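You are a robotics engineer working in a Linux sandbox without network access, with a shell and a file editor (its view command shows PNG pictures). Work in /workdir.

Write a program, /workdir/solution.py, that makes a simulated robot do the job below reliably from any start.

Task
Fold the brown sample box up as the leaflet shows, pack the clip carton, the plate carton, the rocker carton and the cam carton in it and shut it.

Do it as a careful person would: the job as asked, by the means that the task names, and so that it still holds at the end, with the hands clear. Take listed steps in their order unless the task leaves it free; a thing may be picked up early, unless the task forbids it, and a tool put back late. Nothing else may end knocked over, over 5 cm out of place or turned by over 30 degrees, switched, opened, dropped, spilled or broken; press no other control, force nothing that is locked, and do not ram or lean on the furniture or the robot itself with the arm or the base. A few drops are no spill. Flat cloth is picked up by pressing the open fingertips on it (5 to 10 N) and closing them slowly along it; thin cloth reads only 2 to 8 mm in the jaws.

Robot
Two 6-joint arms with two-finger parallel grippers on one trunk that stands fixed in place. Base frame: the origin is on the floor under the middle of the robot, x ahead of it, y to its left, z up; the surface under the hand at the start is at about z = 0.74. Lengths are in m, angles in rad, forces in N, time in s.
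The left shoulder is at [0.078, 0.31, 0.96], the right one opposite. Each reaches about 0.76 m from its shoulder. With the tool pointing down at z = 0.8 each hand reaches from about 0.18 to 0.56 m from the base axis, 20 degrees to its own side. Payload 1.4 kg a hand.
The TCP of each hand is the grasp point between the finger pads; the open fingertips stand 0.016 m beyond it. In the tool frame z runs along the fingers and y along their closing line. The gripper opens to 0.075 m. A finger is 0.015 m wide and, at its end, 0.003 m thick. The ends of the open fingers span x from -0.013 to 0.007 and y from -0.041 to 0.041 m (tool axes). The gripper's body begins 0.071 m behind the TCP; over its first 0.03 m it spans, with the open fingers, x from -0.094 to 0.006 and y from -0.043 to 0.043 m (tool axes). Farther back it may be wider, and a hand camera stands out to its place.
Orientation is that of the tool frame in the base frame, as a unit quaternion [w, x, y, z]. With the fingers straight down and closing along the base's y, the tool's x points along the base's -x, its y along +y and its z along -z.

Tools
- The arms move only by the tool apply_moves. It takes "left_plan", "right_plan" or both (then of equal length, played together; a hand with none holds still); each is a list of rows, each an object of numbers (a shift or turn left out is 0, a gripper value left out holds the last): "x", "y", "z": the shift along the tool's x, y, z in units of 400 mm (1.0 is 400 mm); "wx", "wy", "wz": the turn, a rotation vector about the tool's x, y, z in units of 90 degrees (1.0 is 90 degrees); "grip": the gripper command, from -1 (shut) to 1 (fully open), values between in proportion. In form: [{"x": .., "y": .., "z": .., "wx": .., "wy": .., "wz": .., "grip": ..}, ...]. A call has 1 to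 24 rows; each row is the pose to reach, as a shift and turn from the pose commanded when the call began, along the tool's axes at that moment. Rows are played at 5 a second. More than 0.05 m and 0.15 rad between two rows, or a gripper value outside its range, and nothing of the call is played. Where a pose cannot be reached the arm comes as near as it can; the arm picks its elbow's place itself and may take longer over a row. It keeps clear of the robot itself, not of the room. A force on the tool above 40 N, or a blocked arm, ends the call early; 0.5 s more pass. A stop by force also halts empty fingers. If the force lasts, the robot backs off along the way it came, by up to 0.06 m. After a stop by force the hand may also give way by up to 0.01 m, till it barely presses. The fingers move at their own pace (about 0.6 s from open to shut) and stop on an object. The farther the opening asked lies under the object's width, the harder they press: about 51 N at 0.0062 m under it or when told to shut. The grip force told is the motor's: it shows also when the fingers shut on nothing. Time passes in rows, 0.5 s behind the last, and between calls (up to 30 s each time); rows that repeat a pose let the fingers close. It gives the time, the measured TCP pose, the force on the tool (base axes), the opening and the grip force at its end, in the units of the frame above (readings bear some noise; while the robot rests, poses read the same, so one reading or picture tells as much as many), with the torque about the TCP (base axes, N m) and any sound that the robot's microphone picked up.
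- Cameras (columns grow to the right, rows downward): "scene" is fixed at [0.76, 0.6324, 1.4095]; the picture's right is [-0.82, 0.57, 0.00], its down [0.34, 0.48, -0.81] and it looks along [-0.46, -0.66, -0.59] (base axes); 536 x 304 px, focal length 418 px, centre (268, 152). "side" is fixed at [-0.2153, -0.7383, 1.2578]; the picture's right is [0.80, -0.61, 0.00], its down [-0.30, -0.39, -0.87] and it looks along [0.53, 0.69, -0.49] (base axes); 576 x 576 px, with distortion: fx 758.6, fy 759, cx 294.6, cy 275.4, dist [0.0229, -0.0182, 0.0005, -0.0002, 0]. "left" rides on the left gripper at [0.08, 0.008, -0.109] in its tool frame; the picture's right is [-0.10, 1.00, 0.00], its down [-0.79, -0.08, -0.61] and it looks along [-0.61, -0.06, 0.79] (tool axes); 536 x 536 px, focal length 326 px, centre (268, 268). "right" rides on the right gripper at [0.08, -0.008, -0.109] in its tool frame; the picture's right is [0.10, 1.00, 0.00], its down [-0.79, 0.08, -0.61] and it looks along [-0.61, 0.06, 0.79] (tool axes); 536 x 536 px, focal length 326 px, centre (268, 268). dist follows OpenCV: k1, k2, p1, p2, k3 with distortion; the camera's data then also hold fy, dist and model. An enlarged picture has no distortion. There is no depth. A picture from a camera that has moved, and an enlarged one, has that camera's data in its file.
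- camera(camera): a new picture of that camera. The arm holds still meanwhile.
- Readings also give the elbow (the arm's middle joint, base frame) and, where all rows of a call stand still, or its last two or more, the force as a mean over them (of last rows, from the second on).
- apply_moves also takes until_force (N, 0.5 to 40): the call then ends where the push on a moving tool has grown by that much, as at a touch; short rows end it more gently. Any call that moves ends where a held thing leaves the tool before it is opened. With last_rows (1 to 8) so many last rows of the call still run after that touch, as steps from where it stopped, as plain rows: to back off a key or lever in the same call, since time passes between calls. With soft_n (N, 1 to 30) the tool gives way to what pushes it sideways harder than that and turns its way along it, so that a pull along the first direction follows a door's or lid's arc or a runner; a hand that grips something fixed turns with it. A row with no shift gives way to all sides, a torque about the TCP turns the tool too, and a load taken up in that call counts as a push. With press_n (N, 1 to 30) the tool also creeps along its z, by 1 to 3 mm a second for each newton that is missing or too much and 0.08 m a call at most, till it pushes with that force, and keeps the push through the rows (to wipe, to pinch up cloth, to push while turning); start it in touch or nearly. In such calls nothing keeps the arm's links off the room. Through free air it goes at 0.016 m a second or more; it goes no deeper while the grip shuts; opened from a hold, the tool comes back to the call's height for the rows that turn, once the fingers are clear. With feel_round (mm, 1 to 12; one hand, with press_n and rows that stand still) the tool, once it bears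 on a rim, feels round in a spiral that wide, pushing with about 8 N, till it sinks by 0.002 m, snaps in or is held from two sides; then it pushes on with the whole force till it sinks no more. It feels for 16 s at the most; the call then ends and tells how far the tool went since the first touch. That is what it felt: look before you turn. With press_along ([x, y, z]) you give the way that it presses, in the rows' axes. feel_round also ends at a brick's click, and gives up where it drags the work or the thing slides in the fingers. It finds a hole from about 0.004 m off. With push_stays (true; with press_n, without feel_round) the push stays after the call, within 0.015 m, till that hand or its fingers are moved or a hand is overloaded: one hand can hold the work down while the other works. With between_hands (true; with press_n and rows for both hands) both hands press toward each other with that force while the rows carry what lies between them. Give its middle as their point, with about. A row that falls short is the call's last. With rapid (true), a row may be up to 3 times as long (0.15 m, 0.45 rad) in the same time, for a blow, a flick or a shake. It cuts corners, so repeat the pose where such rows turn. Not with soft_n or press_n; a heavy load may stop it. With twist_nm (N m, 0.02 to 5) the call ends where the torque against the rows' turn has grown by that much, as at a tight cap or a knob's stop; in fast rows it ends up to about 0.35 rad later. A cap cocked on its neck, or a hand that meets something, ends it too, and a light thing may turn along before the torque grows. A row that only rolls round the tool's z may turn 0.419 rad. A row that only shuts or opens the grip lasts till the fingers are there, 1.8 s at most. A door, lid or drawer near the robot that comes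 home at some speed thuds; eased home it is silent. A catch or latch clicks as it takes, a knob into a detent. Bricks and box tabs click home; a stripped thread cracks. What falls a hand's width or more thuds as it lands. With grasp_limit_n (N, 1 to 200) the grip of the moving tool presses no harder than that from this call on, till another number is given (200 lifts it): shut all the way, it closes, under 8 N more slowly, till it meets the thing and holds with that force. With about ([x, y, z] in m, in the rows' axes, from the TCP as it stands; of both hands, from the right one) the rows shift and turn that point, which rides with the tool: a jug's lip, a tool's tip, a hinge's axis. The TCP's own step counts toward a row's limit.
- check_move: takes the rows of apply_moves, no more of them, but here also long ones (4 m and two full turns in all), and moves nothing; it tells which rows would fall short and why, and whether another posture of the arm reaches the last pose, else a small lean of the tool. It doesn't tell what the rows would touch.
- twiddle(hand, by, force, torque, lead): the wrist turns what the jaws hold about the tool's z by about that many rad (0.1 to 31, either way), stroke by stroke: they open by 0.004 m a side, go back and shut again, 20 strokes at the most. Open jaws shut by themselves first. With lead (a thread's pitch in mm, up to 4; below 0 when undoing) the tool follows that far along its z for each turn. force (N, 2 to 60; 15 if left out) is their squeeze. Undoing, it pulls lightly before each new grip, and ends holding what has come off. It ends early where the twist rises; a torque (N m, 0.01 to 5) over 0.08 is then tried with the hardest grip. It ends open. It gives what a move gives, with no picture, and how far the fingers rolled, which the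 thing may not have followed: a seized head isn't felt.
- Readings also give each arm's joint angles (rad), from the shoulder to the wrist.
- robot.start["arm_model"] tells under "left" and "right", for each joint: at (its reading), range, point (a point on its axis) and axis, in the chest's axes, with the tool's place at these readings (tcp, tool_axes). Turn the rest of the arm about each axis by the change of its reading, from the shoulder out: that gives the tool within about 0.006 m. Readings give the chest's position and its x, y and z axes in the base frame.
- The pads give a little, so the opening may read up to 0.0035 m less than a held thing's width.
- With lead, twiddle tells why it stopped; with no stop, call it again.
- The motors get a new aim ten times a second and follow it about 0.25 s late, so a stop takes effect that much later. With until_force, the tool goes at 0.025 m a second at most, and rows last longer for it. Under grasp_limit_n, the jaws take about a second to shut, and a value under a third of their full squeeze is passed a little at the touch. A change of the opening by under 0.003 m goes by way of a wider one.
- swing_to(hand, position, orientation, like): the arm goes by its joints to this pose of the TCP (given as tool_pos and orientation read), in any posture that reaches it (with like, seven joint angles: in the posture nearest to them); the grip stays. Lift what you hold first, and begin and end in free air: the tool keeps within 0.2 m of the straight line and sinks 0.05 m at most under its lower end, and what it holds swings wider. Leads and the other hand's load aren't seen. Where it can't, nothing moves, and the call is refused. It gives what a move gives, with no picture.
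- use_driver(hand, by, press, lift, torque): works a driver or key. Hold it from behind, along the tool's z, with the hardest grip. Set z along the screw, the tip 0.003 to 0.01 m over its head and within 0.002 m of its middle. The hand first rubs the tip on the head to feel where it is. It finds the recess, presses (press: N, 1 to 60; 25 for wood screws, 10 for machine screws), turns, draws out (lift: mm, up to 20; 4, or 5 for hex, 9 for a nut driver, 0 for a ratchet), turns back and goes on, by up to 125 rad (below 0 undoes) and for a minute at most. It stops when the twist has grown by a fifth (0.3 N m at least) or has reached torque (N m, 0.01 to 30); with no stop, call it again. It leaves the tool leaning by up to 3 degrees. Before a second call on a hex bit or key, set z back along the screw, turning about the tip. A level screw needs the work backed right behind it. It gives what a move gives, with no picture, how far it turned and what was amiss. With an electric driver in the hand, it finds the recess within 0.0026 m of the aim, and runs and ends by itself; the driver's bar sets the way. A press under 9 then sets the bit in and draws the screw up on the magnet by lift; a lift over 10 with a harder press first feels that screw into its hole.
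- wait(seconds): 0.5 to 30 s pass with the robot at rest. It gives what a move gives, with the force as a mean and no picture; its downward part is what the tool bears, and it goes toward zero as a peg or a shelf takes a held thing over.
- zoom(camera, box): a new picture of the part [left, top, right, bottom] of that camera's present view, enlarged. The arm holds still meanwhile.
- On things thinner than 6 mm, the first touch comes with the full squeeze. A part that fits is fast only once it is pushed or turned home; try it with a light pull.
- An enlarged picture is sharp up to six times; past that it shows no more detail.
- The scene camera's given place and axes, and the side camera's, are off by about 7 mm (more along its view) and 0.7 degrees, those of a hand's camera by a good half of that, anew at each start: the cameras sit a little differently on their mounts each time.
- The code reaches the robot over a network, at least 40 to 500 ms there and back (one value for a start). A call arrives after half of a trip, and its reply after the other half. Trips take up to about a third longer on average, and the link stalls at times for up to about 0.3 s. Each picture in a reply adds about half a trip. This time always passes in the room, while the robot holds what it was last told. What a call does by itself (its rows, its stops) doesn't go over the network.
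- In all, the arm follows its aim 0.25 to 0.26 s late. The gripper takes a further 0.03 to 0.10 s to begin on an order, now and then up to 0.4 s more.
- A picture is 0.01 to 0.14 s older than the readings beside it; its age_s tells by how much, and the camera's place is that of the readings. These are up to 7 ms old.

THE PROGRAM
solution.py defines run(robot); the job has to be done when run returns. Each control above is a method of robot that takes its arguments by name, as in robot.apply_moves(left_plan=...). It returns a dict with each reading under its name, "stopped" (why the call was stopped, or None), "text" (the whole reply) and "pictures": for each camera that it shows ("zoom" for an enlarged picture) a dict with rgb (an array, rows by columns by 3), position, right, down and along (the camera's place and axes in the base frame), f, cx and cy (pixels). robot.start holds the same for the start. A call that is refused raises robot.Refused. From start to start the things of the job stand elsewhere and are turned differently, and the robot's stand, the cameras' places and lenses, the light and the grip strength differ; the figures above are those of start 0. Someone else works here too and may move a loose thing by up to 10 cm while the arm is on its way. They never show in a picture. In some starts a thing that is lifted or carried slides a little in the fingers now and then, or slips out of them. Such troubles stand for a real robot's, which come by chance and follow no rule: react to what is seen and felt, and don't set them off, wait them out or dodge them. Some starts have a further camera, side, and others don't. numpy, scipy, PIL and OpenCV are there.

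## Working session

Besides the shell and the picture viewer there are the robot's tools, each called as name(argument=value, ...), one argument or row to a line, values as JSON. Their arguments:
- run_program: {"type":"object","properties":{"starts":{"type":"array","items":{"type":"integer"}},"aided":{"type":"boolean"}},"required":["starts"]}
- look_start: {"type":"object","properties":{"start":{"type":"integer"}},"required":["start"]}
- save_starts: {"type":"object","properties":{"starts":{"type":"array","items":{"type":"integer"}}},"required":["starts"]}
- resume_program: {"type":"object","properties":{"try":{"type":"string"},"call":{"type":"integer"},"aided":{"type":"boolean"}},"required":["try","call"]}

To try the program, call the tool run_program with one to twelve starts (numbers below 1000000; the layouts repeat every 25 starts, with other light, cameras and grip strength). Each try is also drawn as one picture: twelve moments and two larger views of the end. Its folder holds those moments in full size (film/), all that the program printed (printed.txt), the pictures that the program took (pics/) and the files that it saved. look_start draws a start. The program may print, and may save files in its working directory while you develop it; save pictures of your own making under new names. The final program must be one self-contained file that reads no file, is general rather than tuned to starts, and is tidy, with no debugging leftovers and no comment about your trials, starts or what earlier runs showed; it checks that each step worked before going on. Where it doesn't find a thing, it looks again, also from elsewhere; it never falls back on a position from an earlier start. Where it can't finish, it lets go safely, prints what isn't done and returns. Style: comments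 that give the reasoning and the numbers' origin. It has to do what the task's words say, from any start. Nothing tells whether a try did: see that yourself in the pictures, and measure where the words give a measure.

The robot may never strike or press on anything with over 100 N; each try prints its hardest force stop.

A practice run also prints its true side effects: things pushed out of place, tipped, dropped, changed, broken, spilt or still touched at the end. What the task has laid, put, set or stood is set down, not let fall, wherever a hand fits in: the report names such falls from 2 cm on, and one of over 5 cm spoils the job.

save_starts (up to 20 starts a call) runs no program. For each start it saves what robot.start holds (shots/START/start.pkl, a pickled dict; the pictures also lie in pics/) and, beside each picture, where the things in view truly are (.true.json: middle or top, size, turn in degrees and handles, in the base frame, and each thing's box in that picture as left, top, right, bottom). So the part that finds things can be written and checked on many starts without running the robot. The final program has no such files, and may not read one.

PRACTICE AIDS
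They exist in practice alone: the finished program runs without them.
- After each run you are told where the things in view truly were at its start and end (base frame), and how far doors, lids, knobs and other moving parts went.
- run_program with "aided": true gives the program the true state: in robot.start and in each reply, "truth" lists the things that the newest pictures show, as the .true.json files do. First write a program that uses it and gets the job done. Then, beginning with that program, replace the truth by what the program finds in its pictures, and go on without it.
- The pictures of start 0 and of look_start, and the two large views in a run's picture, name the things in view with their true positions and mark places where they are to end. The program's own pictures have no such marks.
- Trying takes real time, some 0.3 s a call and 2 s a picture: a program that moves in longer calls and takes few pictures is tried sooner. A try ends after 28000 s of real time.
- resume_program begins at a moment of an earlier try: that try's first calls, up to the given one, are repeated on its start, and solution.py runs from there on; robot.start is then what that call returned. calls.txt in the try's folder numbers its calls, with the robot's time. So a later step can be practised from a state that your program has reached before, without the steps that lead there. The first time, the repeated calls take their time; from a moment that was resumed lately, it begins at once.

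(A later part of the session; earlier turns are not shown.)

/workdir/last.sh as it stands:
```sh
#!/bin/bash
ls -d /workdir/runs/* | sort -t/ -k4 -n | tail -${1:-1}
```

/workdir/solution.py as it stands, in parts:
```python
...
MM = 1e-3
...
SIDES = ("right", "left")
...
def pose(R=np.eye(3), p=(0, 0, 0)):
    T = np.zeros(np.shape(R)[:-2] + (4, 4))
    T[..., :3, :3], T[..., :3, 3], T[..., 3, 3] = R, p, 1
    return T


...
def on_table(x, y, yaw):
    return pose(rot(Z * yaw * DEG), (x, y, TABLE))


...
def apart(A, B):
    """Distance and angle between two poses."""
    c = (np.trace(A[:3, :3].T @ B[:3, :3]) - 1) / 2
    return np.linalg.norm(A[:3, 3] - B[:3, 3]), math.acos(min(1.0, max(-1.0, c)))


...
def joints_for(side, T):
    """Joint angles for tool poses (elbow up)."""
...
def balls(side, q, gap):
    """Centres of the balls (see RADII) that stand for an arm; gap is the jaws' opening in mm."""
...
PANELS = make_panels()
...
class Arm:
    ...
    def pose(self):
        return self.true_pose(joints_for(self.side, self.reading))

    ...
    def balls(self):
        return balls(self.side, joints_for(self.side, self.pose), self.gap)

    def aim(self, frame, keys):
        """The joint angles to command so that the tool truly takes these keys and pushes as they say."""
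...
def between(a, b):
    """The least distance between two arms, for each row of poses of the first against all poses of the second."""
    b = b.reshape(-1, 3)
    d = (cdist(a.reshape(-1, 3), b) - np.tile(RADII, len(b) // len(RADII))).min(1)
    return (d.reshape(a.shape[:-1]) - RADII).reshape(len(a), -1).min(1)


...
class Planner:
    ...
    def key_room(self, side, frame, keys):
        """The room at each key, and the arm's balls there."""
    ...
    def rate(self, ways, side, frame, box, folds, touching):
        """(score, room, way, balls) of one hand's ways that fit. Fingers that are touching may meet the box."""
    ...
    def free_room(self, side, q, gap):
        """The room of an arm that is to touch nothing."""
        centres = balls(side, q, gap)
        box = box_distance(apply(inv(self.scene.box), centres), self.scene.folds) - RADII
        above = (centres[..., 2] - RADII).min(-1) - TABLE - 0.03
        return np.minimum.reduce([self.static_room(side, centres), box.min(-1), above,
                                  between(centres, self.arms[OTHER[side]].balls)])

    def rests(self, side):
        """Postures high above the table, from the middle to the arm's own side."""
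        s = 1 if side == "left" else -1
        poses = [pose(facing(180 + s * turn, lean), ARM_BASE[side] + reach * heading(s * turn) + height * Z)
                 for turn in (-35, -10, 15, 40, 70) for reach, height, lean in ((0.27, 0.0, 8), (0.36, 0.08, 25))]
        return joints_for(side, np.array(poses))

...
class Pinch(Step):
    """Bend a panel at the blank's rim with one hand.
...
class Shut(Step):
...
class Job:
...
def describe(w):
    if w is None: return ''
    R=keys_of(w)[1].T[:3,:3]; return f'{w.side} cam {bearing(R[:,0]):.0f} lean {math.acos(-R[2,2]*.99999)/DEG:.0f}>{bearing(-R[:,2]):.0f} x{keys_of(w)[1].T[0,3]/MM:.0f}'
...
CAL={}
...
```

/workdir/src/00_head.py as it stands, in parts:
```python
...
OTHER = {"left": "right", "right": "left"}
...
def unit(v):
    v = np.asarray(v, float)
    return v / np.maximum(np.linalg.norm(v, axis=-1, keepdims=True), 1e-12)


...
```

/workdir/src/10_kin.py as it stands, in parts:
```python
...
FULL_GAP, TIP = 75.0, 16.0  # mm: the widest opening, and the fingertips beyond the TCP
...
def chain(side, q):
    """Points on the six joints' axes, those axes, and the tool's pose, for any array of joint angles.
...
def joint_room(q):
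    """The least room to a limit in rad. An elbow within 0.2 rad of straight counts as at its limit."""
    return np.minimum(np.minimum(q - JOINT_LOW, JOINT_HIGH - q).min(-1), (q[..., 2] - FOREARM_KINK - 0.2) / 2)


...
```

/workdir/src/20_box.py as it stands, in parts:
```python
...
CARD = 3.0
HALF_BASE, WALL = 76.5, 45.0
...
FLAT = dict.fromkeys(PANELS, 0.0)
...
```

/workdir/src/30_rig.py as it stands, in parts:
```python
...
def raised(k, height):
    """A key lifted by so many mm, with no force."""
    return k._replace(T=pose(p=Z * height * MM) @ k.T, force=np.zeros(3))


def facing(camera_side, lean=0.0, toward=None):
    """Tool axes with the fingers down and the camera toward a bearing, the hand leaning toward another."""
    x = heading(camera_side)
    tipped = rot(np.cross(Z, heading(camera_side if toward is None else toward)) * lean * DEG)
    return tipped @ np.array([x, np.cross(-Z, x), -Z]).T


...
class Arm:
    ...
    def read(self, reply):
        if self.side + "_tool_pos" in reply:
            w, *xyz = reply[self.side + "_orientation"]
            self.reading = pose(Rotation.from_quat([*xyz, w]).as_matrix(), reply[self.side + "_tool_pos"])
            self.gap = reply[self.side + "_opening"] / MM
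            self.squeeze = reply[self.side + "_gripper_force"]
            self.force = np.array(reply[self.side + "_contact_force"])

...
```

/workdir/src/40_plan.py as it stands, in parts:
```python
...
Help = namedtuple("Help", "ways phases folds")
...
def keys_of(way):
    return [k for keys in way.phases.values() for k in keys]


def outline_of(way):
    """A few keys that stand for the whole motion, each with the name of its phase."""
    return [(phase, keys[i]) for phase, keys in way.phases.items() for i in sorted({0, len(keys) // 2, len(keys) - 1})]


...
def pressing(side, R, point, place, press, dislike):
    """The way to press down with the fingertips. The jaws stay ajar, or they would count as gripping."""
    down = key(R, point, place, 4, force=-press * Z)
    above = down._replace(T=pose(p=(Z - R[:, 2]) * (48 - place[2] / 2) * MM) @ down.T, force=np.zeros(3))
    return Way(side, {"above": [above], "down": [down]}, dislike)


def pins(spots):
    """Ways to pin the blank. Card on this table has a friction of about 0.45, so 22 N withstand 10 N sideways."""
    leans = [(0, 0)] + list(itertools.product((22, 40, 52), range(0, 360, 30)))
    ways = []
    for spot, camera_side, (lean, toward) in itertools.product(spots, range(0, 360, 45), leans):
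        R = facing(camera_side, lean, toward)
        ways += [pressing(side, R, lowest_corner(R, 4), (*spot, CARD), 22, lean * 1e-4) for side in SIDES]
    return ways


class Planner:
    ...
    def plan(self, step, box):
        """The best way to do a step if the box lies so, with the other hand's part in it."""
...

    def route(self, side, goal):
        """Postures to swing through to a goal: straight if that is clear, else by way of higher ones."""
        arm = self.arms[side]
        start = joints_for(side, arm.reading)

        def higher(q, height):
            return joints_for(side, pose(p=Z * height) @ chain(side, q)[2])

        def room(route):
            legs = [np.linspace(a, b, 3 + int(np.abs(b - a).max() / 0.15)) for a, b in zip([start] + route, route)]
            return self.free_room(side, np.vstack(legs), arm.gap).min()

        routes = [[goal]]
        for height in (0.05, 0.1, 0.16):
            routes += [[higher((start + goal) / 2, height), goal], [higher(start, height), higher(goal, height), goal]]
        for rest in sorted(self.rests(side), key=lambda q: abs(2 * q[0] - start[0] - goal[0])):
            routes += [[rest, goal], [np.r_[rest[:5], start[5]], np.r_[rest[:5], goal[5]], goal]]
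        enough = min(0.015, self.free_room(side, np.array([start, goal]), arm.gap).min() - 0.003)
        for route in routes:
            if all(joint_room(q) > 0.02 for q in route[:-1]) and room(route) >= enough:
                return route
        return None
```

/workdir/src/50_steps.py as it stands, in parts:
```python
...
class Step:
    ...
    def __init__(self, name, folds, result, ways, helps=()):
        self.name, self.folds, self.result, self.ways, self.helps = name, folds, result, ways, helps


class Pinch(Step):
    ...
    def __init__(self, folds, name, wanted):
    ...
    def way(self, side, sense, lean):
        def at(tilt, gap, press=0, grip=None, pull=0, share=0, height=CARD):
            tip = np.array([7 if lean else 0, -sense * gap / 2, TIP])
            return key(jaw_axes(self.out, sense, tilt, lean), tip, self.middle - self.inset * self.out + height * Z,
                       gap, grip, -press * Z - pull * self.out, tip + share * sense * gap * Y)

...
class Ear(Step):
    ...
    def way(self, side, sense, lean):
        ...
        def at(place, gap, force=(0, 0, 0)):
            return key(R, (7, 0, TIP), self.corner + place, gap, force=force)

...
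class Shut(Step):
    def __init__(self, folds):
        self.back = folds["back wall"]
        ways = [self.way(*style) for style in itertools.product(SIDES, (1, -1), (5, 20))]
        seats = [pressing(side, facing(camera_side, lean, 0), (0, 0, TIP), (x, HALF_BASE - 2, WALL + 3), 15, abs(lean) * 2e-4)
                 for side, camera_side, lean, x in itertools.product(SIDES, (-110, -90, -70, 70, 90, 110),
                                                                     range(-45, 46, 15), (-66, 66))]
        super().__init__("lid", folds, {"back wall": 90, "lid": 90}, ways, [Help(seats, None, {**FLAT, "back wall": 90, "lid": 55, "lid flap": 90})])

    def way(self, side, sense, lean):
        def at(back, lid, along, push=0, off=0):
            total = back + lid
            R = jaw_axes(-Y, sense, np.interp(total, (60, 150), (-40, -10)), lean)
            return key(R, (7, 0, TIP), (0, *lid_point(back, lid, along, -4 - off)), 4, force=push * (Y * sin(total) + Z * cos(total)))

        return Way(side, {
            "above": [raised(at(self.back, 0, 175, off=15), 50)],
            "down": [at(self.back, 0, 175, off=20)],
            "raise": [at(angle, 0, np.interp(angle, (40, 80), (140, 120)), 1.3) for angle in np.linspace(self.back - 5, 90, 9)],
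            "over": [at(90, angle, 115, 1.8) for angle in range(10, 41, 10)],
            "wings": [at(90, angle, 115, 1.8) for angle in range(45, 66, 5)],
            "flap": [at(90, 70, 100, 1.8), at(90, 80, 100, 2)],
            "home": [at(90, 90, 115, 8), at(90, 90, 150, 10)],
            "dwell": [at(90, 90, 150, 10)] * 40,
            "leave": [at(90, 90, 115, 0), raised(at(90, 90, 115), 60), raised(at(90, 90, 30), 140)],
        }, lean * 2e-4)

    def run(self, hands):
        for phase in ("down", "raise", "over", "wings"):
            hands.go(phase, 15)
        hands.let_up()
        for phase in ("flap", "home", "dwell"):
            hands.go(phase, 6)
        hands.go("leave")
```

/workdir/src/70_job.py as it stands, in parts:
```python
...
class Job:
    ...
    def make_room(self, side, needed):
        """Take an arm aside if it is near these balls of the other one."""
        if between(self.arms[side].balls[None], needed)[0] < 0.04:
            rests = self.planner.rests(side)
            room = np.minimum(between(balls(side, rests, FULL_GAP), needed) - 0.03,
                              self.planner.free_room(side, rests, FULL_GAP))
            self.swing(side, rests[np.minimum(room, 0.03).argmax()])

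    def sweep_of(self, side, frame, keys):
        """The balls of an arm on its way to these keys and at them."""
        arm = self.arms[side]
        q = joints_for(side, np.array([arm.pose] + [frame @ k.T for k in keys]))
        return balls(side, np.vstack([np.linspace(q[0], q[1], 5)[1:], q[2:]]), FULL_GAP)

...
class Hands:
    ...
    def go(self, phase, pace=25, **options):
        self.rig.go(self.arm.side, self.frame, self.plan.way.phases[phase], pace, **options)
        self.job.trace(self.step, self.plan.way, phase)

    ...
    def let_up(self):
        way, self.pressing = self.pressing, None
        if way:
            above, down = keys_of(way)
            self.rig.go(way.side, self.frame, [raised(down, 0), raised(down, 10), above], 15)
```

```bash
cd /workdir && cat src/70_job.py exp/dev.py exp/aid11.py exp/e12.py mock.py mk.sh mont.py
```

```text
# ---------------------------------------------------------------- the job

class Job:
    def __init__(self, robot):
        self.rig = Rig(robot)
        self.arms = self.rig.arms
        self.scene = Scene()
        self.planner = Planner(self.arms, self.scene)

    def swing(self, side, goal):
        route = self.planner.route(side, goal)
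        if route is None:
            raise Setback(f"no clear way for the {side} arm")
        for q in route:
            self.rig.swing(side, q)

    def make_room(self, side, needed):
        """Take an arm aside if it is near these balls of the other one."""
        if between(self.arms[side].balls[None], needed)[0] < 0.04:
            rests = self.planner.rests(side)
            room = np.minimum(between(balls(side, rests, FULL_GAP), needed) - 0.03,
                              self.planner.free_room(side, rests, FULL_GAP))
            self.swing(side, rests[np.minimum(room, 0.03).argmax()])

    def sweep_of(self, side, frame, keys):
        """The balls of an arm on its way to these keys and at them."""
        arm = self.arms[side]
        q = joints_for(side, np.array([arm.pose] + [frame @ k.T for k in keys]))
        return balls(side, np.vstack([np.linspace(q[0], q[1], 5)[1:], q[2:]]), FULL_GAP)

    def approach(self, side, frame, first):
        if first.grip < self.arms[side].grip:
            self.rig.set_grip(side, first.grip)
        self.swing(side, self.arms[side].aim(frame, [first])[0])
        self.rig.set_grip(side, first.grip)

    def perform(self, step, plan):
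        hands, way, box = Hands(self, step, plan), plan.way, self.scene.box
        if plan.helps:
            self.make_room(way.side, self.sweep_of(OTHER[way.side], box, keys_of(plan.helps[0])))
            hands.press(0)
        else:
            self.make_room(OTHER[way.side], self.sweep_of(way.side, box, [k for _, k in outline_of(way)]))
        self.approach(way.side, box, way.phases["above"][0])
        step.run(hands)
        self.scene.folds.update(step.result)
        if hands.pressing:
            self.make_room(way.side, self.sweep_of(OTHER[way.side], box, keys_of(hands.pressing)[:1]))
            hands.let_up()


class Hands:
    """Both hands at work on one step."""

    def __init__(self, job, step, plan):
        self.job, self.rig, self.step, self.plan, self.frame = job, job.rig, step, plan, job.scene.box
        self.arm, self.pressing = job.arms[plan.way.side], None

    def go(self, phase, pace=25, **options):
        self.rig.go(self.arm.side, self.frame, self.plan.way.phases[phase], pace, **options)
        self.job.trace(self.step, self.plan.way, phase)

    def press(self, which):
        self.let_up()
        self.pressing = way = self.plan.helps[which]
        above, down = keys_of(way)
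        self.job.approach(way.side, self.frame, above)
        self.rig.go(way.side, self.frame, [raised(down, 10)])
        self.rig.go(way.side, self.frame, [raised(down, 0), down._replace(force=down.force / 4), down], 6)

    def let_up(self):
        way, self.pressing = self.pressing, None
        if way:
            above, down = keys_of(way)
            self.rig.go(way.side, self.frame, [raised(down, 0), raised(down, 10), above], 15)


import pickle,time
LOG=open('log.txt','w')
np.set_printoptions(precision=3,suppress=True,linewidth=200)
def log(*a):
    print(' '.join(map(str,a)).replace("'",'').replace('right ','R').replace('left ','L').replace('np.float64',''),file=LOG); LOG.flush()
TRUTH={}; SHOTS=[]; NOW=[0]
_call=Rig.call
def take(r):
    NOW[0]=r.get('time',NOW[0])
    for t in r.get('truth',[]): TRUTH[t['name'].replace('brown sample box','').strip()]=dict(t,t=NOW[0])
def call(self,name,**a):
    r=_call(self,name,**a); take(r)
    for l in r['text'].split('\n'):
        if not l.startswith(('left_','right_','time','chest','taken','left joints','right joints','stops so')) and 'times; it has' not in l: log('  NOTE',l[:200])
    if r.get('pictures'): SHOTS.append(dict(cam=a['camera'],pic=r['pictures'].get(a['camera']) or r['pictures']['zoom'],zoom=name=='zoom',r={k:v for k,v in r.items() if k!='pictures'},read={h:(x.reading,x.gap) for h,x in self.arms.items()},truth=dict(TRUTH),t=NOW[0]))
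    return r
Rig.call=call
def angles(): return {k:v['now'] for k,v in TRUTH.items() if 'now' in v and v['t']==NOW[0]}
def true_box():
    b=TRUTH['']; return on_table(*b['centre'][:2],b['yaw']-180)
SEEN={}
def changes():
    d={k:round(v) for k,v in angles().items() if abs(v-SEEN.get(k,0))>1.5}; SEEN.update(d); return d
FIXED={}
def zoom(job,cam,at=(0,0,30),size=0.35):
    if cam not in FIXED: FIXED[cam]=job.rig.call('camera',camera=cam)['pictures'][cam]
    c=FIXED[cam]; p=apply(job.scene.box,np.array(at)*MM)
    d=np.array([c['right'],c['down'],c['along']])@(p-c['position']); u,v=c['cx']+c['f']*d[0]/d[2],c['cy']+c['f']*d[1]/d[2]
    H,W=c['rgb'].shape[:2]; b=min(H/2,c['f']*size/2/d[2]); a=b*W/H
    u=np.clip(u,a,W-a); v=np.clip(v,b,H-b)
    job.rig.call('zoom',camera=cam,box=[int(u-a),int(v-b),int(u+a),int(v+b)])
FILM={}
def trace(self,step,way,phase):
    arm=self.arms[way.side]; k=way.phases[phase][-1]; Bi=inv(self.scene.box)
    if phase in FILM: zoom(self,*FILM[phase])
    b=TRUTH.get(''); box='' if b is None or b['t']!=NOW[0] else f"box {(apply(Bi,b['centre'])/MM).round()} {wrap(b['yaw']-180-bearing(self.scene.box[:,0])):.0f} {b['tilt']}"
    if phase not in QUIET: log(f'   {phase}: err',((apply(Bi@arm.pose,k.at)-apply(k.T,k.at))/MM).round(),f'gap {arm.gap:.0f}/{k.gap:.0f} sq {arm.squeeze:.0f} F',(Bi[:3,:3]@arm.force).round(),box,changes())
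QUIET={'near','press','grip','open','down'}
Job.trace=trace
def describe(w):
    if w is None: return ''
    R=keys_of(w)[1].T[:3,:3]; return f'{w.side} cam {bearing(R[:,0]):.0f} lean {math.acos(-R[2,2]*.99999)/DEG:.0f}>{bearing(-R[:,2]):.0f} x{keys_of(w)[1].T[0,3]/MM:.0f}'
_perform=Job.perform
def perform(self,step,plan):
    log(f'{NOW[0]:.0f}s {type(step).__name__} {step.name} room {plan.room/MM:.0f}',describe(plan.way),'|',*map(describe,plan.helps)); return _perform(self,step,plan)
Job.perform=perform
CAL={}
CAL['right']=np.array([[-0.00667, 0.00341, 0.00741, -0.03146, -0.0174, -0.00304], [0.00431, 0.00395, -0.0009, 0.00081, -0.00256, 1e-05], [-0.0, 0.00093, 0.00176, 0.01045, 0.02442, 0.01477], [-0.00533, -0.02322, -0.00143, 0.0182, -0.00344, -0.00181]])
CAL['left']=np.array([[-0.00205, 0.00605, -0.00735, -0.0382, 0.00592, 0.00877], [0.00263, -0.00604, 0.00625, 0.00097, 0.00325, -0.00866], [-0.0, 0.00048, 0.00011, 0.00603, 0.00978, 0.03429], [0.00192, -0.01548, -0.00291, 0.00386, 0.00479, -0.00152]])

class Scene:
    def __init__(s): s.box=on_table(.35,-.13,0); s.folds=dict(FLAT); s.foot=np.array([0.53,0,TABLE]); s.n=X
    def leaflet_distance(s,p): return np.maximum((p-s.foot)@(-s.n*cos(35)+Z*sin(35)),p[...,2]-1.01)
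def tlook(job):
    zoom(job,'side',(0,-90,30),0.55); a=angles()
    if len(a)<14: zoom(job,'scene',(0,-40,30),0.4); a.update(angles())
    job.scene.box=true_box(); job.scene.folds.update(a); log('  look',job.scene.box[:2,3],round(bearing(job.scene.box[:,0])),len(a),changes())
def do(job,step):
    t=time.time(); plan=job.planner.plan(step,job.scene.box)
    if plan.way is None: raise Setback('no plan for '+step.name)
    job.perform(step,plan); tlook(job)
def run(robot):
    take(robot.start); job=Job(robot)
    for h in SIDES: job.arms[h].errors=CAL[h][[0,2,3,1]]
    try: tlook(job); main(job)
    except Setback as e: log('SETBACK',e)
    finally: pickle.dump(SHOTS,open('shots.pkl','wb'))
def main(job):
    f=job.scene.folds; f.update({n:90 for n in PANELS if 'lid' not in n and n not in('base','back wall')}); QUIET.update(['ease'])
    for n in ('left lid wing','right lid wing','lid flap'):
        for i in range(5):
            s=Pinch(dict(f),n,90); do(job,s)
            if s.passes: break
    QUIET.clear()
    for p in ('lift','raise','over','wings','flap','dwell','leave'): FILM[p]=('side',(0,-60,70),0.35)
    do(job,LiftLid(dict(f)))
    do(job,Shut(dict(f)))
"""dry run without physics: readings follow commands"""
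import sys,os,pickle,runpy,time
os.makedirs('/tmp/mock',exist_ok=True); start=int(sys.argv[1]) if len(sys.argv)>1 else 11
S=pickle.load(open(f'/workdir/shots/{start}/start.pkl','rb')); os.chdir('/tmp/mock')
G={}; exec(compile(open('/workdir/solution.py').read(),'solution.py','exec'),G); globals().update({k:v for k,v in G.items() if k in('np','pose','rot','Rotation','math')})
class R:
    class Refused(Exception): pass
    def __init__(s):
        s.start=S; s.r={k:v for k,v in S.items() if k!='pictures'}; s.r['text']='time'; s.r['stopped']=None
    def T(s,h): w,*x=s.r[h+'_orientation']; return pose(Rotation.from_quat([*x,w]).as_matrix(),s.r[h+'_tool_pos'])
    def set(s,h,T): q=Rotation.from_matrix(T[:3,:3]).as_quat(); s.r[h+'_orientation']=[q[3],*q[:3]]; s.r[h+'_tool_pos']=T[:3,3]
    def apply_moves(s,**a):
        for h in('left','right'):
            if h+'_plan' in a:
                r=a[h+'_plan'][-1]; s.set(h,s.T(h)@pose(rot(np.array([r['wx'],r['wy'],r['wz']])*math.pi/2),np.array([r['x'],r['y'],r['z']])*.4)); s.r[h+'_opening']=(r['grip']+1)*.0375; s.r['time']+=len(a[h+'_plan'])*.2+.7
        return dict(s.r)
    def swing_to(s,hand,position,orientation,like): s.r[hand+'_tool_pos']=position; s.r[hand+'_orientation']=orientation; s.r['time']+=1.4; return dict(s.r)
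    def camera(s,camera): return dict(s.r,pictures={camera:S['pictures'][camera]})
    def zoom(s,camera,box): return dict(s.r,pictures={'zoom':S['pictures'][camera]})
    def wait(s,seconds): return dict(s.r)
if 'tlook' in G:
    def tl(job):
        if not hasattr(job,'x'): job.x=1; job.scene.folds.update(eval(sys.argv[2]) if len(sys.argv)>2 else {}); job.scene.box=G['on_table'](*eval(sys.argv[3])) if len(sys.argv)>3 else G['on_table'](.326,-.135,-1)
    G['tlook']=tl
t=time.time(); G['run'](R()); print('cpu',time.time()-t); os.system("grep -v '^   ' log.txt")
#!/bin/bash
cat "$@" > /workdir/solution.py && python3 -m py_compile /workdir/solution.py
import sys,glob,cv2,numpy as np,os
d=sorted(glob.glob('runs/'+(sys.argv[1] if len(sys.argv)>1 and sys.argv[1]!='-' else '')+'*'),key=lambda s:int(s[5:].split('_')[0]))[-1]
pat=sys.argv[2] if len(sys.argv)>2 else ''
fs=[f for f in sorted(glob.glob(d+'/pics/*'+pat+'.png')) if '/000_' not in f]
if len(sys.argv)>3: fs=eval('fs['+sys.argv[3]+']') if ':' in sys.argv[3] else [fs[int(i)] for i in sys.argv[3].split(',')]
w=int(sys.argv[4]) if len(sys.argv)>4 else 400; n=min(len(fs),1608//w)
ims=[]
for f in fs:
    im=cv2.imread(f); im=cv2.resize(im,(w,im.shape[0]*w//im.shape[1]),interpolation=cv2.INTER_AREA); cv2.putText(im,os.path.basename(f)[:-4],(3,14),0,.5,(0,255,255),1); ims.append(im)
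h=max(i.shape[0] for i in ims); ims=[np.pad(i,((0,h-i.shape[0]),(0,0),(0,0))) for i in ims]; ims+=[ims[0]*0]*(-len(ims)%n)
cv2.imwrite('v/m.png',np.vstack([np.hstack(ims[i:i+n]) for i in range(0,len(ims),n)])); print(d,len(fs))
```

```bash
cd /workdir && python3 - <<'E'
import re
s=open('src/50_steps.py').read()
s=s.replace('''[Help(seats, None, {**FLAT, "back wall": 90, "lid": 55, "lid flap": 90})]''','''[Help(seats, ("above", "down", "raise", "over"), {**FLAT, "back wall": 90, "lid": 30, "lid flap": 90})]''')
s=s.replace('''"over": [at(90, angle, 115, 1.8) for angle in range(10, 41, 10)],
            "wings": [at(90, angle, 115, 1.8) for angle in range(45, 66, 5)],''','''"over": [at(90, angle, 115, 1.8) for angle in range(10, 31, 10)],
            "wings": [at(90, angle, 115, 1.8) for angle in range(35, 66, 5)],''')
s=s.replace('''        for phase in ("down", "raise", "over", "wings"):
            hands.go(phase, 15)
        hands.let_up()
        for phase in ("flap",''','''        for phase in ("down", "raise", "over"):
            hands.go(phase, 15)
        hands.let_up()
        hands.job.make_room(OTHER[hands.arm.side], hands.job.sweep_of(hands.arm.side, hands.frame, [k for _, k in outline_of(hands.plan.way)]))
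        for phase in ("wings", "flap",''')
open('src/50_steps.py','w').write(s)
s=open('exp/aid11.py').read()
s=s.replace("if plan.way is None:","if plan.room<0.003:")
open('exp/aid11.py','w').write(s)
E
./mk.sh src/*.py exp/dev.py exp/aid11.py exp/e12.py && python3 mock.py 11 "{}" "(0.377,-0.135,-1)"
```

```text
0s Pinch Llid wing room 22 Rcam 90 lean 2>-0 x79 |
16s Pinch Llid wing room 17 Rcam 90 lean 0>-180 x79 |
38s Pinch Llid wing room 20 Rcam 90 lean 0>-180 x67 |
62s Pinch Rlid wing room 15 Rcam 90 lean 2>-180 x-79 |
76s Pinch Rlid wing room 17 Rcam 90 lean 0>-180 x-79 |
97s Pinch Rlid wing room 21 Rcam 90 lean 0>-180 x-67 |
120s Pinch lid flap room 35 Rcam 180 lean 8>-164 x5 |
133s Pinch lid flap room 29 Rcam 180 lean 16>-180 x2 |
153s Pinch lid flap room 31 Rcam 180 lean 8>-180 x5 |
175s LiftLid back wall room 34 Rcam 90 lean 0>-180 x72 | Lcam 88 lean 22>120 x-1
SETBACK no plan for lid
cpu 0.6740574836730957
```

```bash
cd /workdir && cat > /tmp/a.py <<'E'
import pickle
S=pickle.load(open('/workdir/shots/11/start.pkl','rb'))
import os; os.chdir('/tmp/mock')
exec(open('/workdir/solution.py').read())
class R: start=S
job=Job(R())
for h in SIDES: job.arms[h].errors=CAL[h][[0,2,3,1]]
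f=job.scene.folds; f.update({n:90 for n in PANELS if n not in('base','lid','back wall')}); f['back wall']=29
box=job.scene.box=on_table(.377,-.135,-1)
st=Shut(dict(f))
for w in st.ways:
    r,_=job.planner.key_room(w.side,box,[k for _,k in outline_of(w)]); print(describe(w),(r/MM).round())
for s in SIDES:
  print(s,[(describe(e[2]),round(e[1]/MM)) for e in job.planner.rate(st.helps[0].ways,s,box,box,st.helps[0].folds,False)][:10])
p=job.planner.plan(st,box); print(p.room,describe(p.way),*map(describe,p.helps))
E
python3 /tmp/a.py
```

```text
right cam 3 lean 40>-82 x-6 [ -50.  -49.  -62. -101. -205. -207. -184. -164. -154. -130. -114. -119. -116. -105.  -88.  -88.  -88.  -88. -107. -107. -158.]
right cam 13 lean 44>-60 x-1 [ -59.  -48.  -58.  -87. -175. -199. -215. -194. -184. -158. -141. -145. -142. -132. -116. -116. -116. -116. -134. -134. -179.]
right cam 177 lean 40>-98 x6 [13. 45. 71. 67. 60. 59. 59. 60. 61. 62. 63. 60. 59. 60. 65. 65. 65. 65. 60. 66. 70.]
right cam 167 lean 44>-120 x1 [67. 63. 54. 47. 40. 40. 40. 41. 42. 44. 45. 42. 41. 41. 47. 47. 47. 47. 41. 48. 53.]
left cam 3 lean 40>-82 x-6 [-132. -120. -117. -136. -123. -116. -108.  -99.  -93.  -76.  -59.  -53.  -46.  -36.  -32.  -32.  -32.  -32.  -39.  -61.  -80.]
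left cam 13 lean 44>-60 x-1 [-146. -135. -131. -151. -141. -136. -129. -122. -117. -102.  -87.  -81.  -75.  -68.  -71.  -71.  -71.  -71.  -69.  -90. -105.]
left cam 177 lean 40>-98 x6 [-119. -107. -103. -120. -101.  -94.  -85.  -74.  -69.  -50.  -33.  -27.  -20.  -19.  -19.  -19.  -19.  -19.  -19.  -35.  -56.]
left cam 167 lean 44>-120 x1 [-106.  -94.  -90. -106.  -83.  -74.  -64.  -52.  -46.  -26.  -19.  -19.  -19.   -4.   51.   51.   51.   51.   -7.  -19.  -35.]
right [('right cam -107 lean 30>-180 x-74', 15), ('right cam -90 lean 30>-180 x-74', 3)]
left []
-1.0 
```

```bash
cd /workdir && python3 - <<'E'
s=open('src/50_steps.py').read()
a=s.index('        seats = [pressing(side, facing(camera_side, lean, 0), (0, 0, TIP), (x, HALF_BASE - 2')
b=s.index('        super().__init__("lid", folds')
s=s[:a]+'        seats = pins([(0, HALF_BASE - 4)], WALL + 3, 12)\n'+s[b:]
open('src/50_steps.py','w').write(s)
s=open('src/40_plan.py').read()
s=s.replace('def pins(spots):','def pins(spots, height=CARD, press=22):').replace('(*spot, CARD), 22,','(*spot, height), press,')
open('src/40_plan.py','w').write(s)
E
./mk.sh src/*.py exp/dev.py exp/aid11.py exp/e12.py && python3 mock.py 11 "{}" "(0.377,-0.135,-1)" | tail -4
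```

```text
153s Pinch lid flap room 31 Rcam 180 lean 8>-180 x5 |
175s LiftLid back wall room 34 Rcam 90 lean 0>-180 x72 | Lcam 88 lean 22>120 x-1
201s Shut lid room 31 Rcam 167 lean 44>-120 x1 | Lcam 180 lean 22>90 x0
cpu 1.2687091827392578
```

resume_program(
  try="034_start11",
  call=200,
  aided=true,
)

```text
start 11: the program ran to its end; ended at 430 s after 4 calls; force stops 0; side effects: none; picture: runs/035_start11/film.png
truly, at the start (base frame, m): brown sample box middle [0.326, -0.135, 0.741], turned 179.0 degrees; clip carton middle [0.424, 0.205, 0.75], turned -6.0 degrees; brown sample box inside top [0.326, -0.136, 0.743], turned 179.0 degrees; plate carton middle [0.568, 0.138, 0.75], turned 155.0 degrees; rocker carton middle [0.296, 0.133, 0.75], turned -175.0 degrees; cam carton middle [0.393, 0.101, 0.75], turned -72.0 degrees; brown sample box right front ear middle [0.228, -0.032, 0.741], turned to -0.0 degrees (shut 90.0, open 0.0); rocker middle [0.405, 0.303, 0.747], turned -84.0 degrees; brown sample box front wall middle [0.327, -0.035, 0.741], turned to -0.0 degrees (shut 90.0, open 0.0); brown sample box wall top middle [0.328, -0.01, 0.741], turned to -0.0 degrees (shut 90.0, open 0.0); dimmer knob middle [0.33, 0.35, 0.747], turned -90.0 degrees; brown sample box right side middle [0.227, -0.134, 0.741], turned to 0.0 degrees (shut 90.0, open 0.0); brown sample box inner wall middle [0.328, 0.016, 0.741], turned to 0.0 degrees (shut 90.0, open 0.0); rocker middle [0.405, 0.359, 0.747], turned -94.0 degrees; lamp lens middle [0.33, 0.41, 0.746], turned -90.0 degrees; rocker middle [0.405, 0.415, 0.747], turned -87.0 degrees
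truly, at the end (base frame, m): brown sample box middle [0.377, -0.135, 0.741], turned 179.0 degrees; clip carton middle [0.424, 0.205, 0.75], turned -6.0 degrees; brown sample box inside top [0.377, -0.137, 0.743], turned 179.0 degrees; plate carton middle [0.568, 0.138, 0.75], turned 155.0 degrees; rocker carton middle [0.296, 0.133, 0.75], turned -175.0 degrees; cam carton middle [0.393, 0.101, 0.75], turned -72.0 degrees; brown sample box wall top middle [0.379, -0.062, 0.787], turned to 77.7 degrees (shut 90.0, open 0.0); brown sample box right front ear middle [0.33, -0.061, 0.765], turned to 89.6 degrees (shut 90.0, open 0.0); brown sample box left front ear middle [0.427, -0.063, 0.765], turned to 89.6 degrees (shut 90.0, open 0.0); brown sample box inner wall middle [0.379, -0.066, 0.766], turned to 101.2 degrees (shut 90.0, open 0.0); brown sample box front wall middle [0.379, -0.059, 0.764], turned to 89.5 degrees (shut 90.0, open 0.0); brown sample box left side middle [0.454, -0.137, 0.764], turned to 88.8 degrees (shut 90.0, open 0.0); brown sample box right side middle [0.3, -0.134, 0.764], turned to 88.8 degrees (shut 90.0, open 0.0); brown sample box left back ear middle [0.427, -0.212, 0.764], turned to 84.5 degrees (shut 90.0, open 0.0); brown sample box right back ear middle [0.324, -0.207, 0.764], turned to 90.5 degrees (shut 90.0, open 0.0); brown sample box back wall middle [0.375, -0.235, 0.742], turned to 0.0 degrees (shut 90.0, open 0.0)
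truly, parts that move: brown sample box right front ear turns from 90 (shut) to 0 (open) degrees: -0 at the start, -0 to 91.5 on the way, 89.6 at the end; brown sample box front wall turns from 90 (shut) to 0 (open) degrees: -0 at the start, -0 to 90.8 on the way, 89.5 at the end; brown sample box wall top turns from 90 (shut) to 0 (open) degrees: -0 at the start, -0 to 79.7 on the way, 77.7 at the end; brown sample box right side turns from 90 (shut) to 0 (open) degrees: 0 at the start, 0 to 88.8 on the way, 88.8 at the end; brown sample box inner wall turns from 90 (shut) to 0 (open) degrees: 0 at the start, 0 to 124.7 on the way, 101.2 at the end; brown sample box left front ear turns from 90 (shut) to 0 (open) degrees: 87.6 at the start, 87.5 to 91.7 on the way, 89.6 at the end; brown sample box left side turns from 90 (shut) to 0 (open) degrees: 80.7 at the start, 80.6 to 88.8 on the way, 88.8 at the end; brown sample box left back ear turns from 90 (shut) to 0 (open) degrees: 84.5 at the start, 84.5 to 84.5 on the way, 84.5 at the end
```

```bash
cd /workdir && cat $(./last.sh)/log.txt; tail -3 $(./last.sh)/calls.txt | cut -c1-300
```

```text
  look [ 0.377 -0.135] -1 10 {wall top: 78, Rfront ear: 90, Lfront ear: 90, inner wall: 101, front wall: 90, Lside: 89, Rside: 89, Lback ear: 84, Rback ear: 90}
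429s Pinch Llid wing room 22 Rcam 90 lean 2>-0 x79 |
SETBACK no clear way for the Larm
202 429.1 s zoom
203 429.3 s camera
204 429.5 s zoom
```

```bash
cd /workdir && cat > /tmp/a.py <<'E'
import pickle,glob
S=pickle.load(open('/workdir/runs/035_start11/shots.pkl','rb'))
import os; os.chdir('/tmp/mock')
exec(open('/workdir/solution.py').read())
class R: start=pickle.load(open('/workdir/shots/11/start.pkl','rb'))
job=Job(R())
for h in SIDES: job.arms[h].errors=CAL[h][[0,2,3,1]]; job.arms[h].reading,job.arms[h].gap=S[-1]['read'][h]; print(h,job.arms[h].pose[:3,3],joints_for(h,job.arms[h].reading))
f=job.scene.folds; f.update({n:90 for n in PANELS if 'lid' not in n and n not in('base','back wall')})
box=job.scene.box=on_table(.377,-.135,-1)
P=job.planner
q=joints_for('left',job.arms['left'].reading)
print(P.free_room('left',q[None],75), between(job.arms['left'].balls[None],job.arms['right'].balls))
r=P.rests('left'); print(P.free_room('left',r,75))
for g in r: print((P.free_room('left',np.linspace(q,g,12),75)/MM).round())
E
python3 /tmp/a.py
```

```text
right [ 0.433 -0.064  0.848] [ 0.459  0.801  1.231  1.139 -0.018  1.346]
left [ 0.334 -0.046  0.849] [-0.945  0.599  1.577  0.71  -0.37  -0.885]
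[-0.019] [-0.015]
[0.056 0.061 0.056 0.077 0.056 0.077 0.056 0.077 0.056 0.077]
[-19. -36. -38. -23. -26. -17.  -7.   5.  21.  38.  57.  56.]
[-19. -39. -36. -16.   4.   6.  -4.  -6.   5.  21.  40.  61.]
[-19. -35. -32. -20. -10.  11.  37.  62.  60.  59.  57.  56.]
[-19. -39. -33. -33. -35.  -6.  27.  60.  75.  76.  76.  77.]
[-19. -37. -20.   9.  39.  64.  63.  62.  60.  59.  57.  56.]
[-19. -40. -36.  -7.  28.  73.  74.  75.  75.  76.  76.  77.]
[-19. -45.  -2.  47.  66.  64.  63.  62.  60.  59.  57.  56.]
[-19. -51. -13.  41.  73.  74.  74.  75.  75.  76.  76.  77.]
[-19. -34.  32.  67.  66.  64.  63.  62.  60.  59.  57.  56.]
[-19. -37.  28.  73.  73.  74.  74.  75.  75.  76.  76.  77.]
```

```bash
cd /workdir && python3 - <<'E'
s=open('src/40_plan.py').read()
a=s.index('    def route(self, side, goal):')
s=s[:a]+'''    def route(self, side, goal):
        """Postures to swing through to a goal: straight if that is clear, else by way of higher ones."""
        arm = self.arms[side]
        start = joints_for(side, arm.reading)

        def shifted(q, shift):
            return joints_for(side, pose(p=shift) @ chain(side, q)[2])

        def room(*stops):
            if any(joint_room(q) < 0.02 for q in stops[1:-1]):
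                return -1.0
            legs = [np.linspace(a, b, 3 + int(np.abs(b - a).max() / 0.15)) for a, b in zip(stops, stops[1:])]
            return self.free_room(side, np.vstack([stops[0]] + legs), arm.gap).min()

        def way_out(q):
            """Short straight moves from a tight place toward more room."""
            stops = [q]
            while len(stops) < 4 and room(stops[-1]) < 0.03:
                tries = [shifted(stops[-1], 0.04 * unit(v)) for v in itertools.product((-1, 0, 1), (-1, 0, 1), (0.3, 1.5))]
                tries = [q for q in tries if joint_room(q) > 0.02 and room(stops[-1], q) > room(stops[-1]) - 0.001]
                if not tries:
                    break
                stops.append(max(tries, key=room))
            return stops

        enough = min(0.015, room(start) - 0.003, room(goal) - 0.003)
        for ends in (lambda q: [q], way_out):
            out, back = ends(start), ends(goal)[::-1]
            a, b = out[-1], back[0]
            middles = [[]]
            for height in (0.05, 0.1, 0.16):
                middles += [[shifted((a + b) / 2, height * Z)], [shifted(a, height * Z), shifted(b, height * Z)]]
            for rest in sorted(self.rests(side), key=lambda q: abs(2 * q[0] - a[0] - b[0])):
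                middles += [[rest], [np.r_[rest[:5], a[5]], np.r_[rest[:5], b[5]]]]
            for middle in middles:
                if room(a, *middle, b) >= max(enough, min(0.015, room(a) - 0.003, room(b) - 0.003)):
                    return out[1:] + middle + back
        return None


'''
open('src/40_plan.py','w').write(s)
s=open('src/70_job.py').read()
s=s.replace('''    def let_up(self):
        way, self.pressing = self.pressing, None
        if way:
            above, down = keys_of(way)
            self.rig.go(way.side, self.frame, [raised(down, 0), raised(down, 10), above], 15)
''','''    def let_up(self):
        way, self.pressing = self.pressing, None
        if way:
            above, down = keys_of(way)
            self.rig.go(way.side, self.frame, [raised(down, 0), raised(down, 10), above], 15)

    def dismiss(self, *phases):
        """The helping hand lets go and gets out of the way of these phases."""
        self.let_up()
        keys = [k for phase, k in outline_of(self.plan.way) if phase in phases]
        self.job.make_room(OTHER[self.arm.side], self.job.sweep_of(self.arm.side, self.frame, keys))
''')
open('src/70_job.py','w').write(s)
s=open('src/50_steps.py').read()
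s=s.replace('''        hands.let_up()
        hands.job.make_room(OTHER[hands.arm.side], hands.job.sweep_of(hands.arm.side, hands.frame, [k for _, k in outline_of(hands.plan.way)]))
''','''        hands.dismiss("wings", "flap", "home", "leave")
''').replace('''        hands.let_up()
        hands.go("open", 6)''','''        hands.dismiss("open", "leave")
        hands.go("open", 6)''')
open('src/50_steps.py','w').write(s)
E
./mk.sh src/*.py exp/dev.py exp/aid11.py exp/e12.py && python3 mock.py 11 "{}" "(0.377,-0.135,-1)" | tail -2; echo "print(P.route('left',r[5]))" >> /tmp/a.py; python3 /tmp/a.py | tail -1
```

```text
201s Shut lid room 31 Rcam 167 lean 44>-120 x1 | Lcam 180 lean 22>90 x0
cpu 1.128741979598999
[array([-1.023,  0.514,  1.662,  0.74 , -0.389, -0.966]), array([-1.108,  0.441,  1.722,  0.789, -0.406, -1.056]), array([-0.611,  0.033,  1.857,  1.113, -0.   , -0.   ]), array([ 0.262,  0.122,  1.472,  1.111, -0.   ,  0.   ])]
```

resume_program(
  try="034_start11",
  call=200,
  aided=true,
)

```text
start 11: the program ran to its end; ended at 461 s after 22 calls; force stops 0; side effects: none; picture: runs/036_start11/film.png
truly, at the start (base frame, m): brown sample box middle [0.326, -0.135, 0.741], turned 179.0 degrees; clip carton middle [0.424, 0.205, 0.75], turned -6.0 degrees; brown sample box inside top [0.326, -0.136, 0.743], turned 179.0 degrees; plate carton middle [0.568, 0.138, 0.75], turned 155.0 degrees; rocker carton middle [0.296, 0.133, 0.75], turned -175.0 degrees; cam carton middle [0.393, 0.101, 0.75], turned -72.0 degrees; brown sample box right front ear middle [0.228, -0.032, 0.741], turned to -0.0 degrees (shut 90.0, open 0.0); rocker middle [0.405, 0.303, 0.747], turned -84.0 degrees; brown sample box front wall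 middle [0.327, -0.035, 0.741], turned to -0.0 degrees (shut 90.0, open 0.0); brown sample box wall top middle [0.328, -0.01, 0.741], turned to -0.0 degrees (shut 90.0, open 0.0); dimmer knob middle [0.33, 0.35, 0.747], turned -90.0 degrees; brown sample box right side middle [0.227, -0.134, 0.741], turned to 0.0 degrees (shut 90.0, open 0.0); brown sample box inner wall middle [0.328, 0.016, 0.741], turned to 0.0 degrees (shut 90.0, open 0.0); rocker middle [0.405, 0.359, 0.747], turned -94.0 degrees; lamp lens middle [0.33, 0.41, 0.746], turned -90.0 degrees; rocker middle [0.405, 0.415, 0.747], turned -87.0 degrees
truly, at the end (base frame, m): brown sample box middle [0.372, -0.133, 0.742], turned 176.0 degrees; clip carton middle [0.424, 0.205, 0.75], turned -6.0 degrees; brown sample box inside top [0.372, -0.135, 0.743], turned 176.0 degrees; plate carton middle [0.568, 0.138, 0.75], turned 155.0 degrees; rocker carton middle [0.296, 0.133, 0.75], turned -175.0 degrees; cam carton middle [0.393, 0.101, 0.75], turned -72.0 degrees; brown sample box left lid wing middle [0.445, -0.335, 0.751], turned to 34.5 degrees (shut 90.0, open 0.0); brown sample box lid middle [0.36, -0.326, 0.741], turned to 0.0 degrees (shut 90.0, open 0.0); brown sample box lid flap middle [0.354, -0.415, 0.742], turned to 0.2 degrees (shut 90.0, open 0.0); brown sample box back wall middle [0.366, -0.232, 0.742], turned to -0.0 degrees (shut 90.0, open 0.0); brown sample box left back ear middle [0.419, -0.212, 0.764], turned to 84.4 degrees (shut 90.0, open 0.0); brown sample box right lid wing middle [0.27, -0.323, 0.742], turned to 0.6 degrees (shut 90.0, open 0.0); brown sample box right back ear middle [0.316, -0.203, 0.764], turned to 90.4 degrees (shut 90.0, open 0.0); brown sample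 box left side middle [0.449, -0.139, 0.764], turned to 88.8 degrees (shut 90.0, open 0.0); leaflet middle [0.632, -0.265, 0.873], turned -88.0 degrees; brown sample box right side middle [0.296, -0.128, 0.764], turned to 88.8 degrees (shut 90.0, open 0.0)
truly, parts that move: brown sample box right front ear turns from 90 (shut) to 0 (open) degrees: -0 at the start, -0 to 89.6 on the way, 89.6 at the end; brown sample box front wall turns from 90 (shut) to 0 (open) degrees: -0 at the start, -0 to 89.5 on the way, 89.5 at the end; brown sample box wall top turns from 90 (shut) to 0 (open) degrees: -0 at the start, -0 to 77.7 on the way, 77.7 at the end; brown sample box right side turns from 90 (shut) to 0 (open) degrees: 0 at the start, 0 to 88.8 on the way, 88.8 at the end; brown sample box inner wall turns from 90 (shut) to 0 (open) degrees: 0 at the start, 0 to 101.2 on the way, 101.2 at the end; brown sample box left side turns from 90 (shut) to 0 (open) degrees: 88.8 at the start, 88.8 to 88.8 on the way, 88.8 at the end; brown sample box left back ear turns from 90 (shut) to 0 (open) degrees: 84.5 at the start, 84.4 to 84.5 on the way, 84.4 at the end; brown sample box right back ear turns from 90 (shut) to 0 (open) degrees: 90.5 at the start, 90.4 to 90.5 on the way, 90.4 at the end
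```

```bash
cd /workdir && cat $(./last.sh)/log.txt
```

```text
  look [ 0.377 -0.135] -1 10 {wall top: 78, Rfront ear: 90, inner wall: 101, front wall: 90, Lside: 89, Rside: 89, Lback ear: 84, Rback ear: 90, Lfront ear: 90}
429s Pinch Llid wing room 22 Rcam 90 lean 2>-0 x79 |
   lift: err [-8. -0. -4.] gap 54/60 sq 9 F [ 3.  1. 21.] box [1. 0. 2.] 0 0 {Llid wing: 57}
   leave: err [-2.  1. -1.] gap 73/75 sq 0 F [-5.  0.  0.] box [-0. -0.  2.] -1 0 {Llid wing: 24}
  look [ 0.377 -0.135] -2 9 {}
450s Pinch Llid wing room 16 Rcam 90 lean 0>-180 x79 |
  NOTE stopped in row 6 (Rhand): the arm was blocked (hand on something outside); the commanded pose is now the measured one
SETBACK stopped in row 6 (Rhand): the arm was blocked (hand on something outside); the commanded pose is now the measured one
```

```bash
cd /workdir && tail -22 $(./last.sh)/calls.txt | cut -c1-200; ls $(./last.sh)/film
```

```text
201 428.8 s camera
202 429.1 s zoom
203 429.3 s camera
204 429.5 s zoom
205 430.9 s swing_to
206 431.8 s swing_to
207 433.0 s swing_to
208 434.3 s swing_to
209 435.8 s apply_moves
210 437.1 s apply_moves
211 440.6 s apply_moves
212 442.4 s apply_moves
213 444.4 s apply_moves
214 448.5 s apply_moves
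215 450.4 s apply_moves
216 450.6 s zoom
217 450.8 s zoom
218 451.9 s swing_to
219 453.0 s apply_moves
220 456.7 s apply_moves
221 458.9 s apply_moves
222 461.3 s apply_moves
00_428s.png
01_428s.png
02_429s.png
03_429s.png
04_429s.png
05_429s.png
06_452s.png
07_452s.png
08_452s.png
09_452s.png
10_461s.png
11_461s.png
```

View /workdir/runs/036_start11/film/11_461s.png

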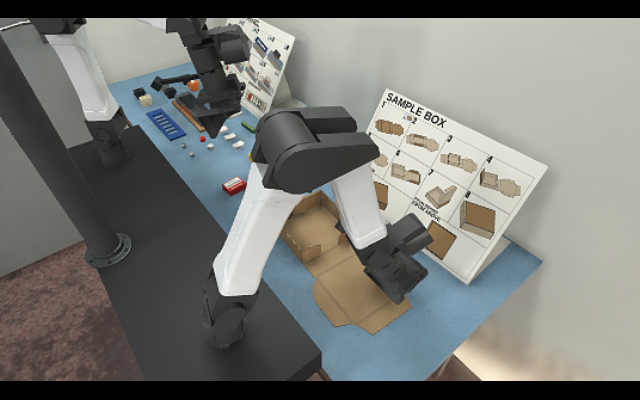

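```bash
cd /workdir && cat > /tmp/b.py <<'E'
import pickle,glob
import os; os.chdir('/tmp/mock')
exec(open('/workdir/solution.py').read())
class R: start=pickle.load(open('/workdir/shots/11/start.pkl','rb'))
job=Job(R())
for h in SIDES: job.arms[h].errors=CAL[h][[0,2,3,1]]
f=job.scene.folds
def show(name,ang,b):
    box=job.scene.box=on_table(*b); st=Pinch({**FLAT,name:ang},name,80); p=job.planner.plan(st,box); w=p.way
    if w is None: print(name,'none'); return
    arm=job.arms[w.side]
    for ph in ('lift','fold'):
      if ph in w.phases:
        k=w.phases[ph][-1]; q=arm.aim(box,[k,k._replace(force=np.zeros(3))]); T=chain(w.side,q)[2]
        print(name,ang,ph,describe(w),np.array(apart(*T)),q[0]-q[1],T[0,:3,3]-T[1,:3,3])
for a in (0,24): show('left lid wing',a,(.377,-.135,-1))
for a in (0,19,31): show('left side',a,(.326,-.135,-1))
for a in (0,19,31): show('right side',a,(.38,-.12,-1))
for a in (0,13): show('inner wall',a,(.38,-.12,-1))
E
python3 /tmp/b.py; grep -l "blocked" runs/*/log.txt runs/*/printed.txt
```

```text
left lid wing 0 lift right cam 90 lean 2>-0 x79 [0.14 0.47] [-0.002  0.102  0.079  0.272  0.123 -0.062] [-0.124  0.013 -0.062]
left lid wing 24 lift right cam 90 lean 0>-180 x79 [0.142 0.48 ] [-0.002  0.102  0.079  0.282  0.126 -0.062] [-0.127  0.014 -0.061]
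left lid wing 24 fold right cam 90 lean 0>-180 x79 [0.154 0.529] [-0.002  0.105  0.084  0.323  0.135 -0.066] [-0.141  0.018 -0.059]
left side 0 lift right cam -90 lean 2>-0 x90 [0.113 0.381] [ 0.008  0.099  0.07   0.177 -0.178  0.062] [-0.09  -0.034 -0.059]
left side 19 lift right cam -90 lean 0>-180 x87 [0.113 0.383] [ 0.008  0.098  0.07   0.179 -0.183  0.062] [-0.091 -0.034 -0.058]
left side 31 lift right cam -90 lean 0>-180 x83 [0.112 0.386] [ 0.008  0.097  0.069  0.181 -0.189  0.062] [-0.091 -0.035 -0.056]
left side 31 fold right cam -90 lean 0>-180 x83 [0.121 0.426] [ 0.011  0.099  0.072  0.208 -0.216  0.066] [-0.1   -0.04  -0.055]
right side 0 lift right cam -90 lean 2>-180 x-90 [0.082 0.269] [-0.009  0.074  0.01  -0.327  0.048 -0.065] [ 0.053  0.02  -0.06 ]
right side 19 lift right cam -90 lean 0>-180 x-87 [0.084 0.273] [-0.009  0.075  0.01  -0.332  0.049 -0.065] [ 0.054  0.02  -0.061]
right side 31 lift right cam -90 lean 0>-180 x-83 [0.085 0.28 ] [-0.009  0.075  0.01  -0.339  0.05  -0.065] [ 0.055  0.02  -0.062]
right side 31 fold right cam -90 lean 0>-180 x-83 [0.096 0.329] [-0.012  0.073  0.004 -0.379  0.068 -0.069] [ 0.068  0.022 -0.064]
inner wall 0 lift right cam 180 lean 2>90 x0 [0.108 0.329] [-0.016  0.115  0.067  0.078  0.219 -0.066] [-0.038 -0.07  -0.073]
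inner wall 13 lift right cam 180 lean 0>-180 x0 [0.108 0.33 ] [-0.016  0.115  0.067  0.078  0.221 -0.066] [-0.038 -0.07  -0.073]
runs/020_start11/log.txt
runs/028_start11/log.txt
runs/036_start11/log.txt
```

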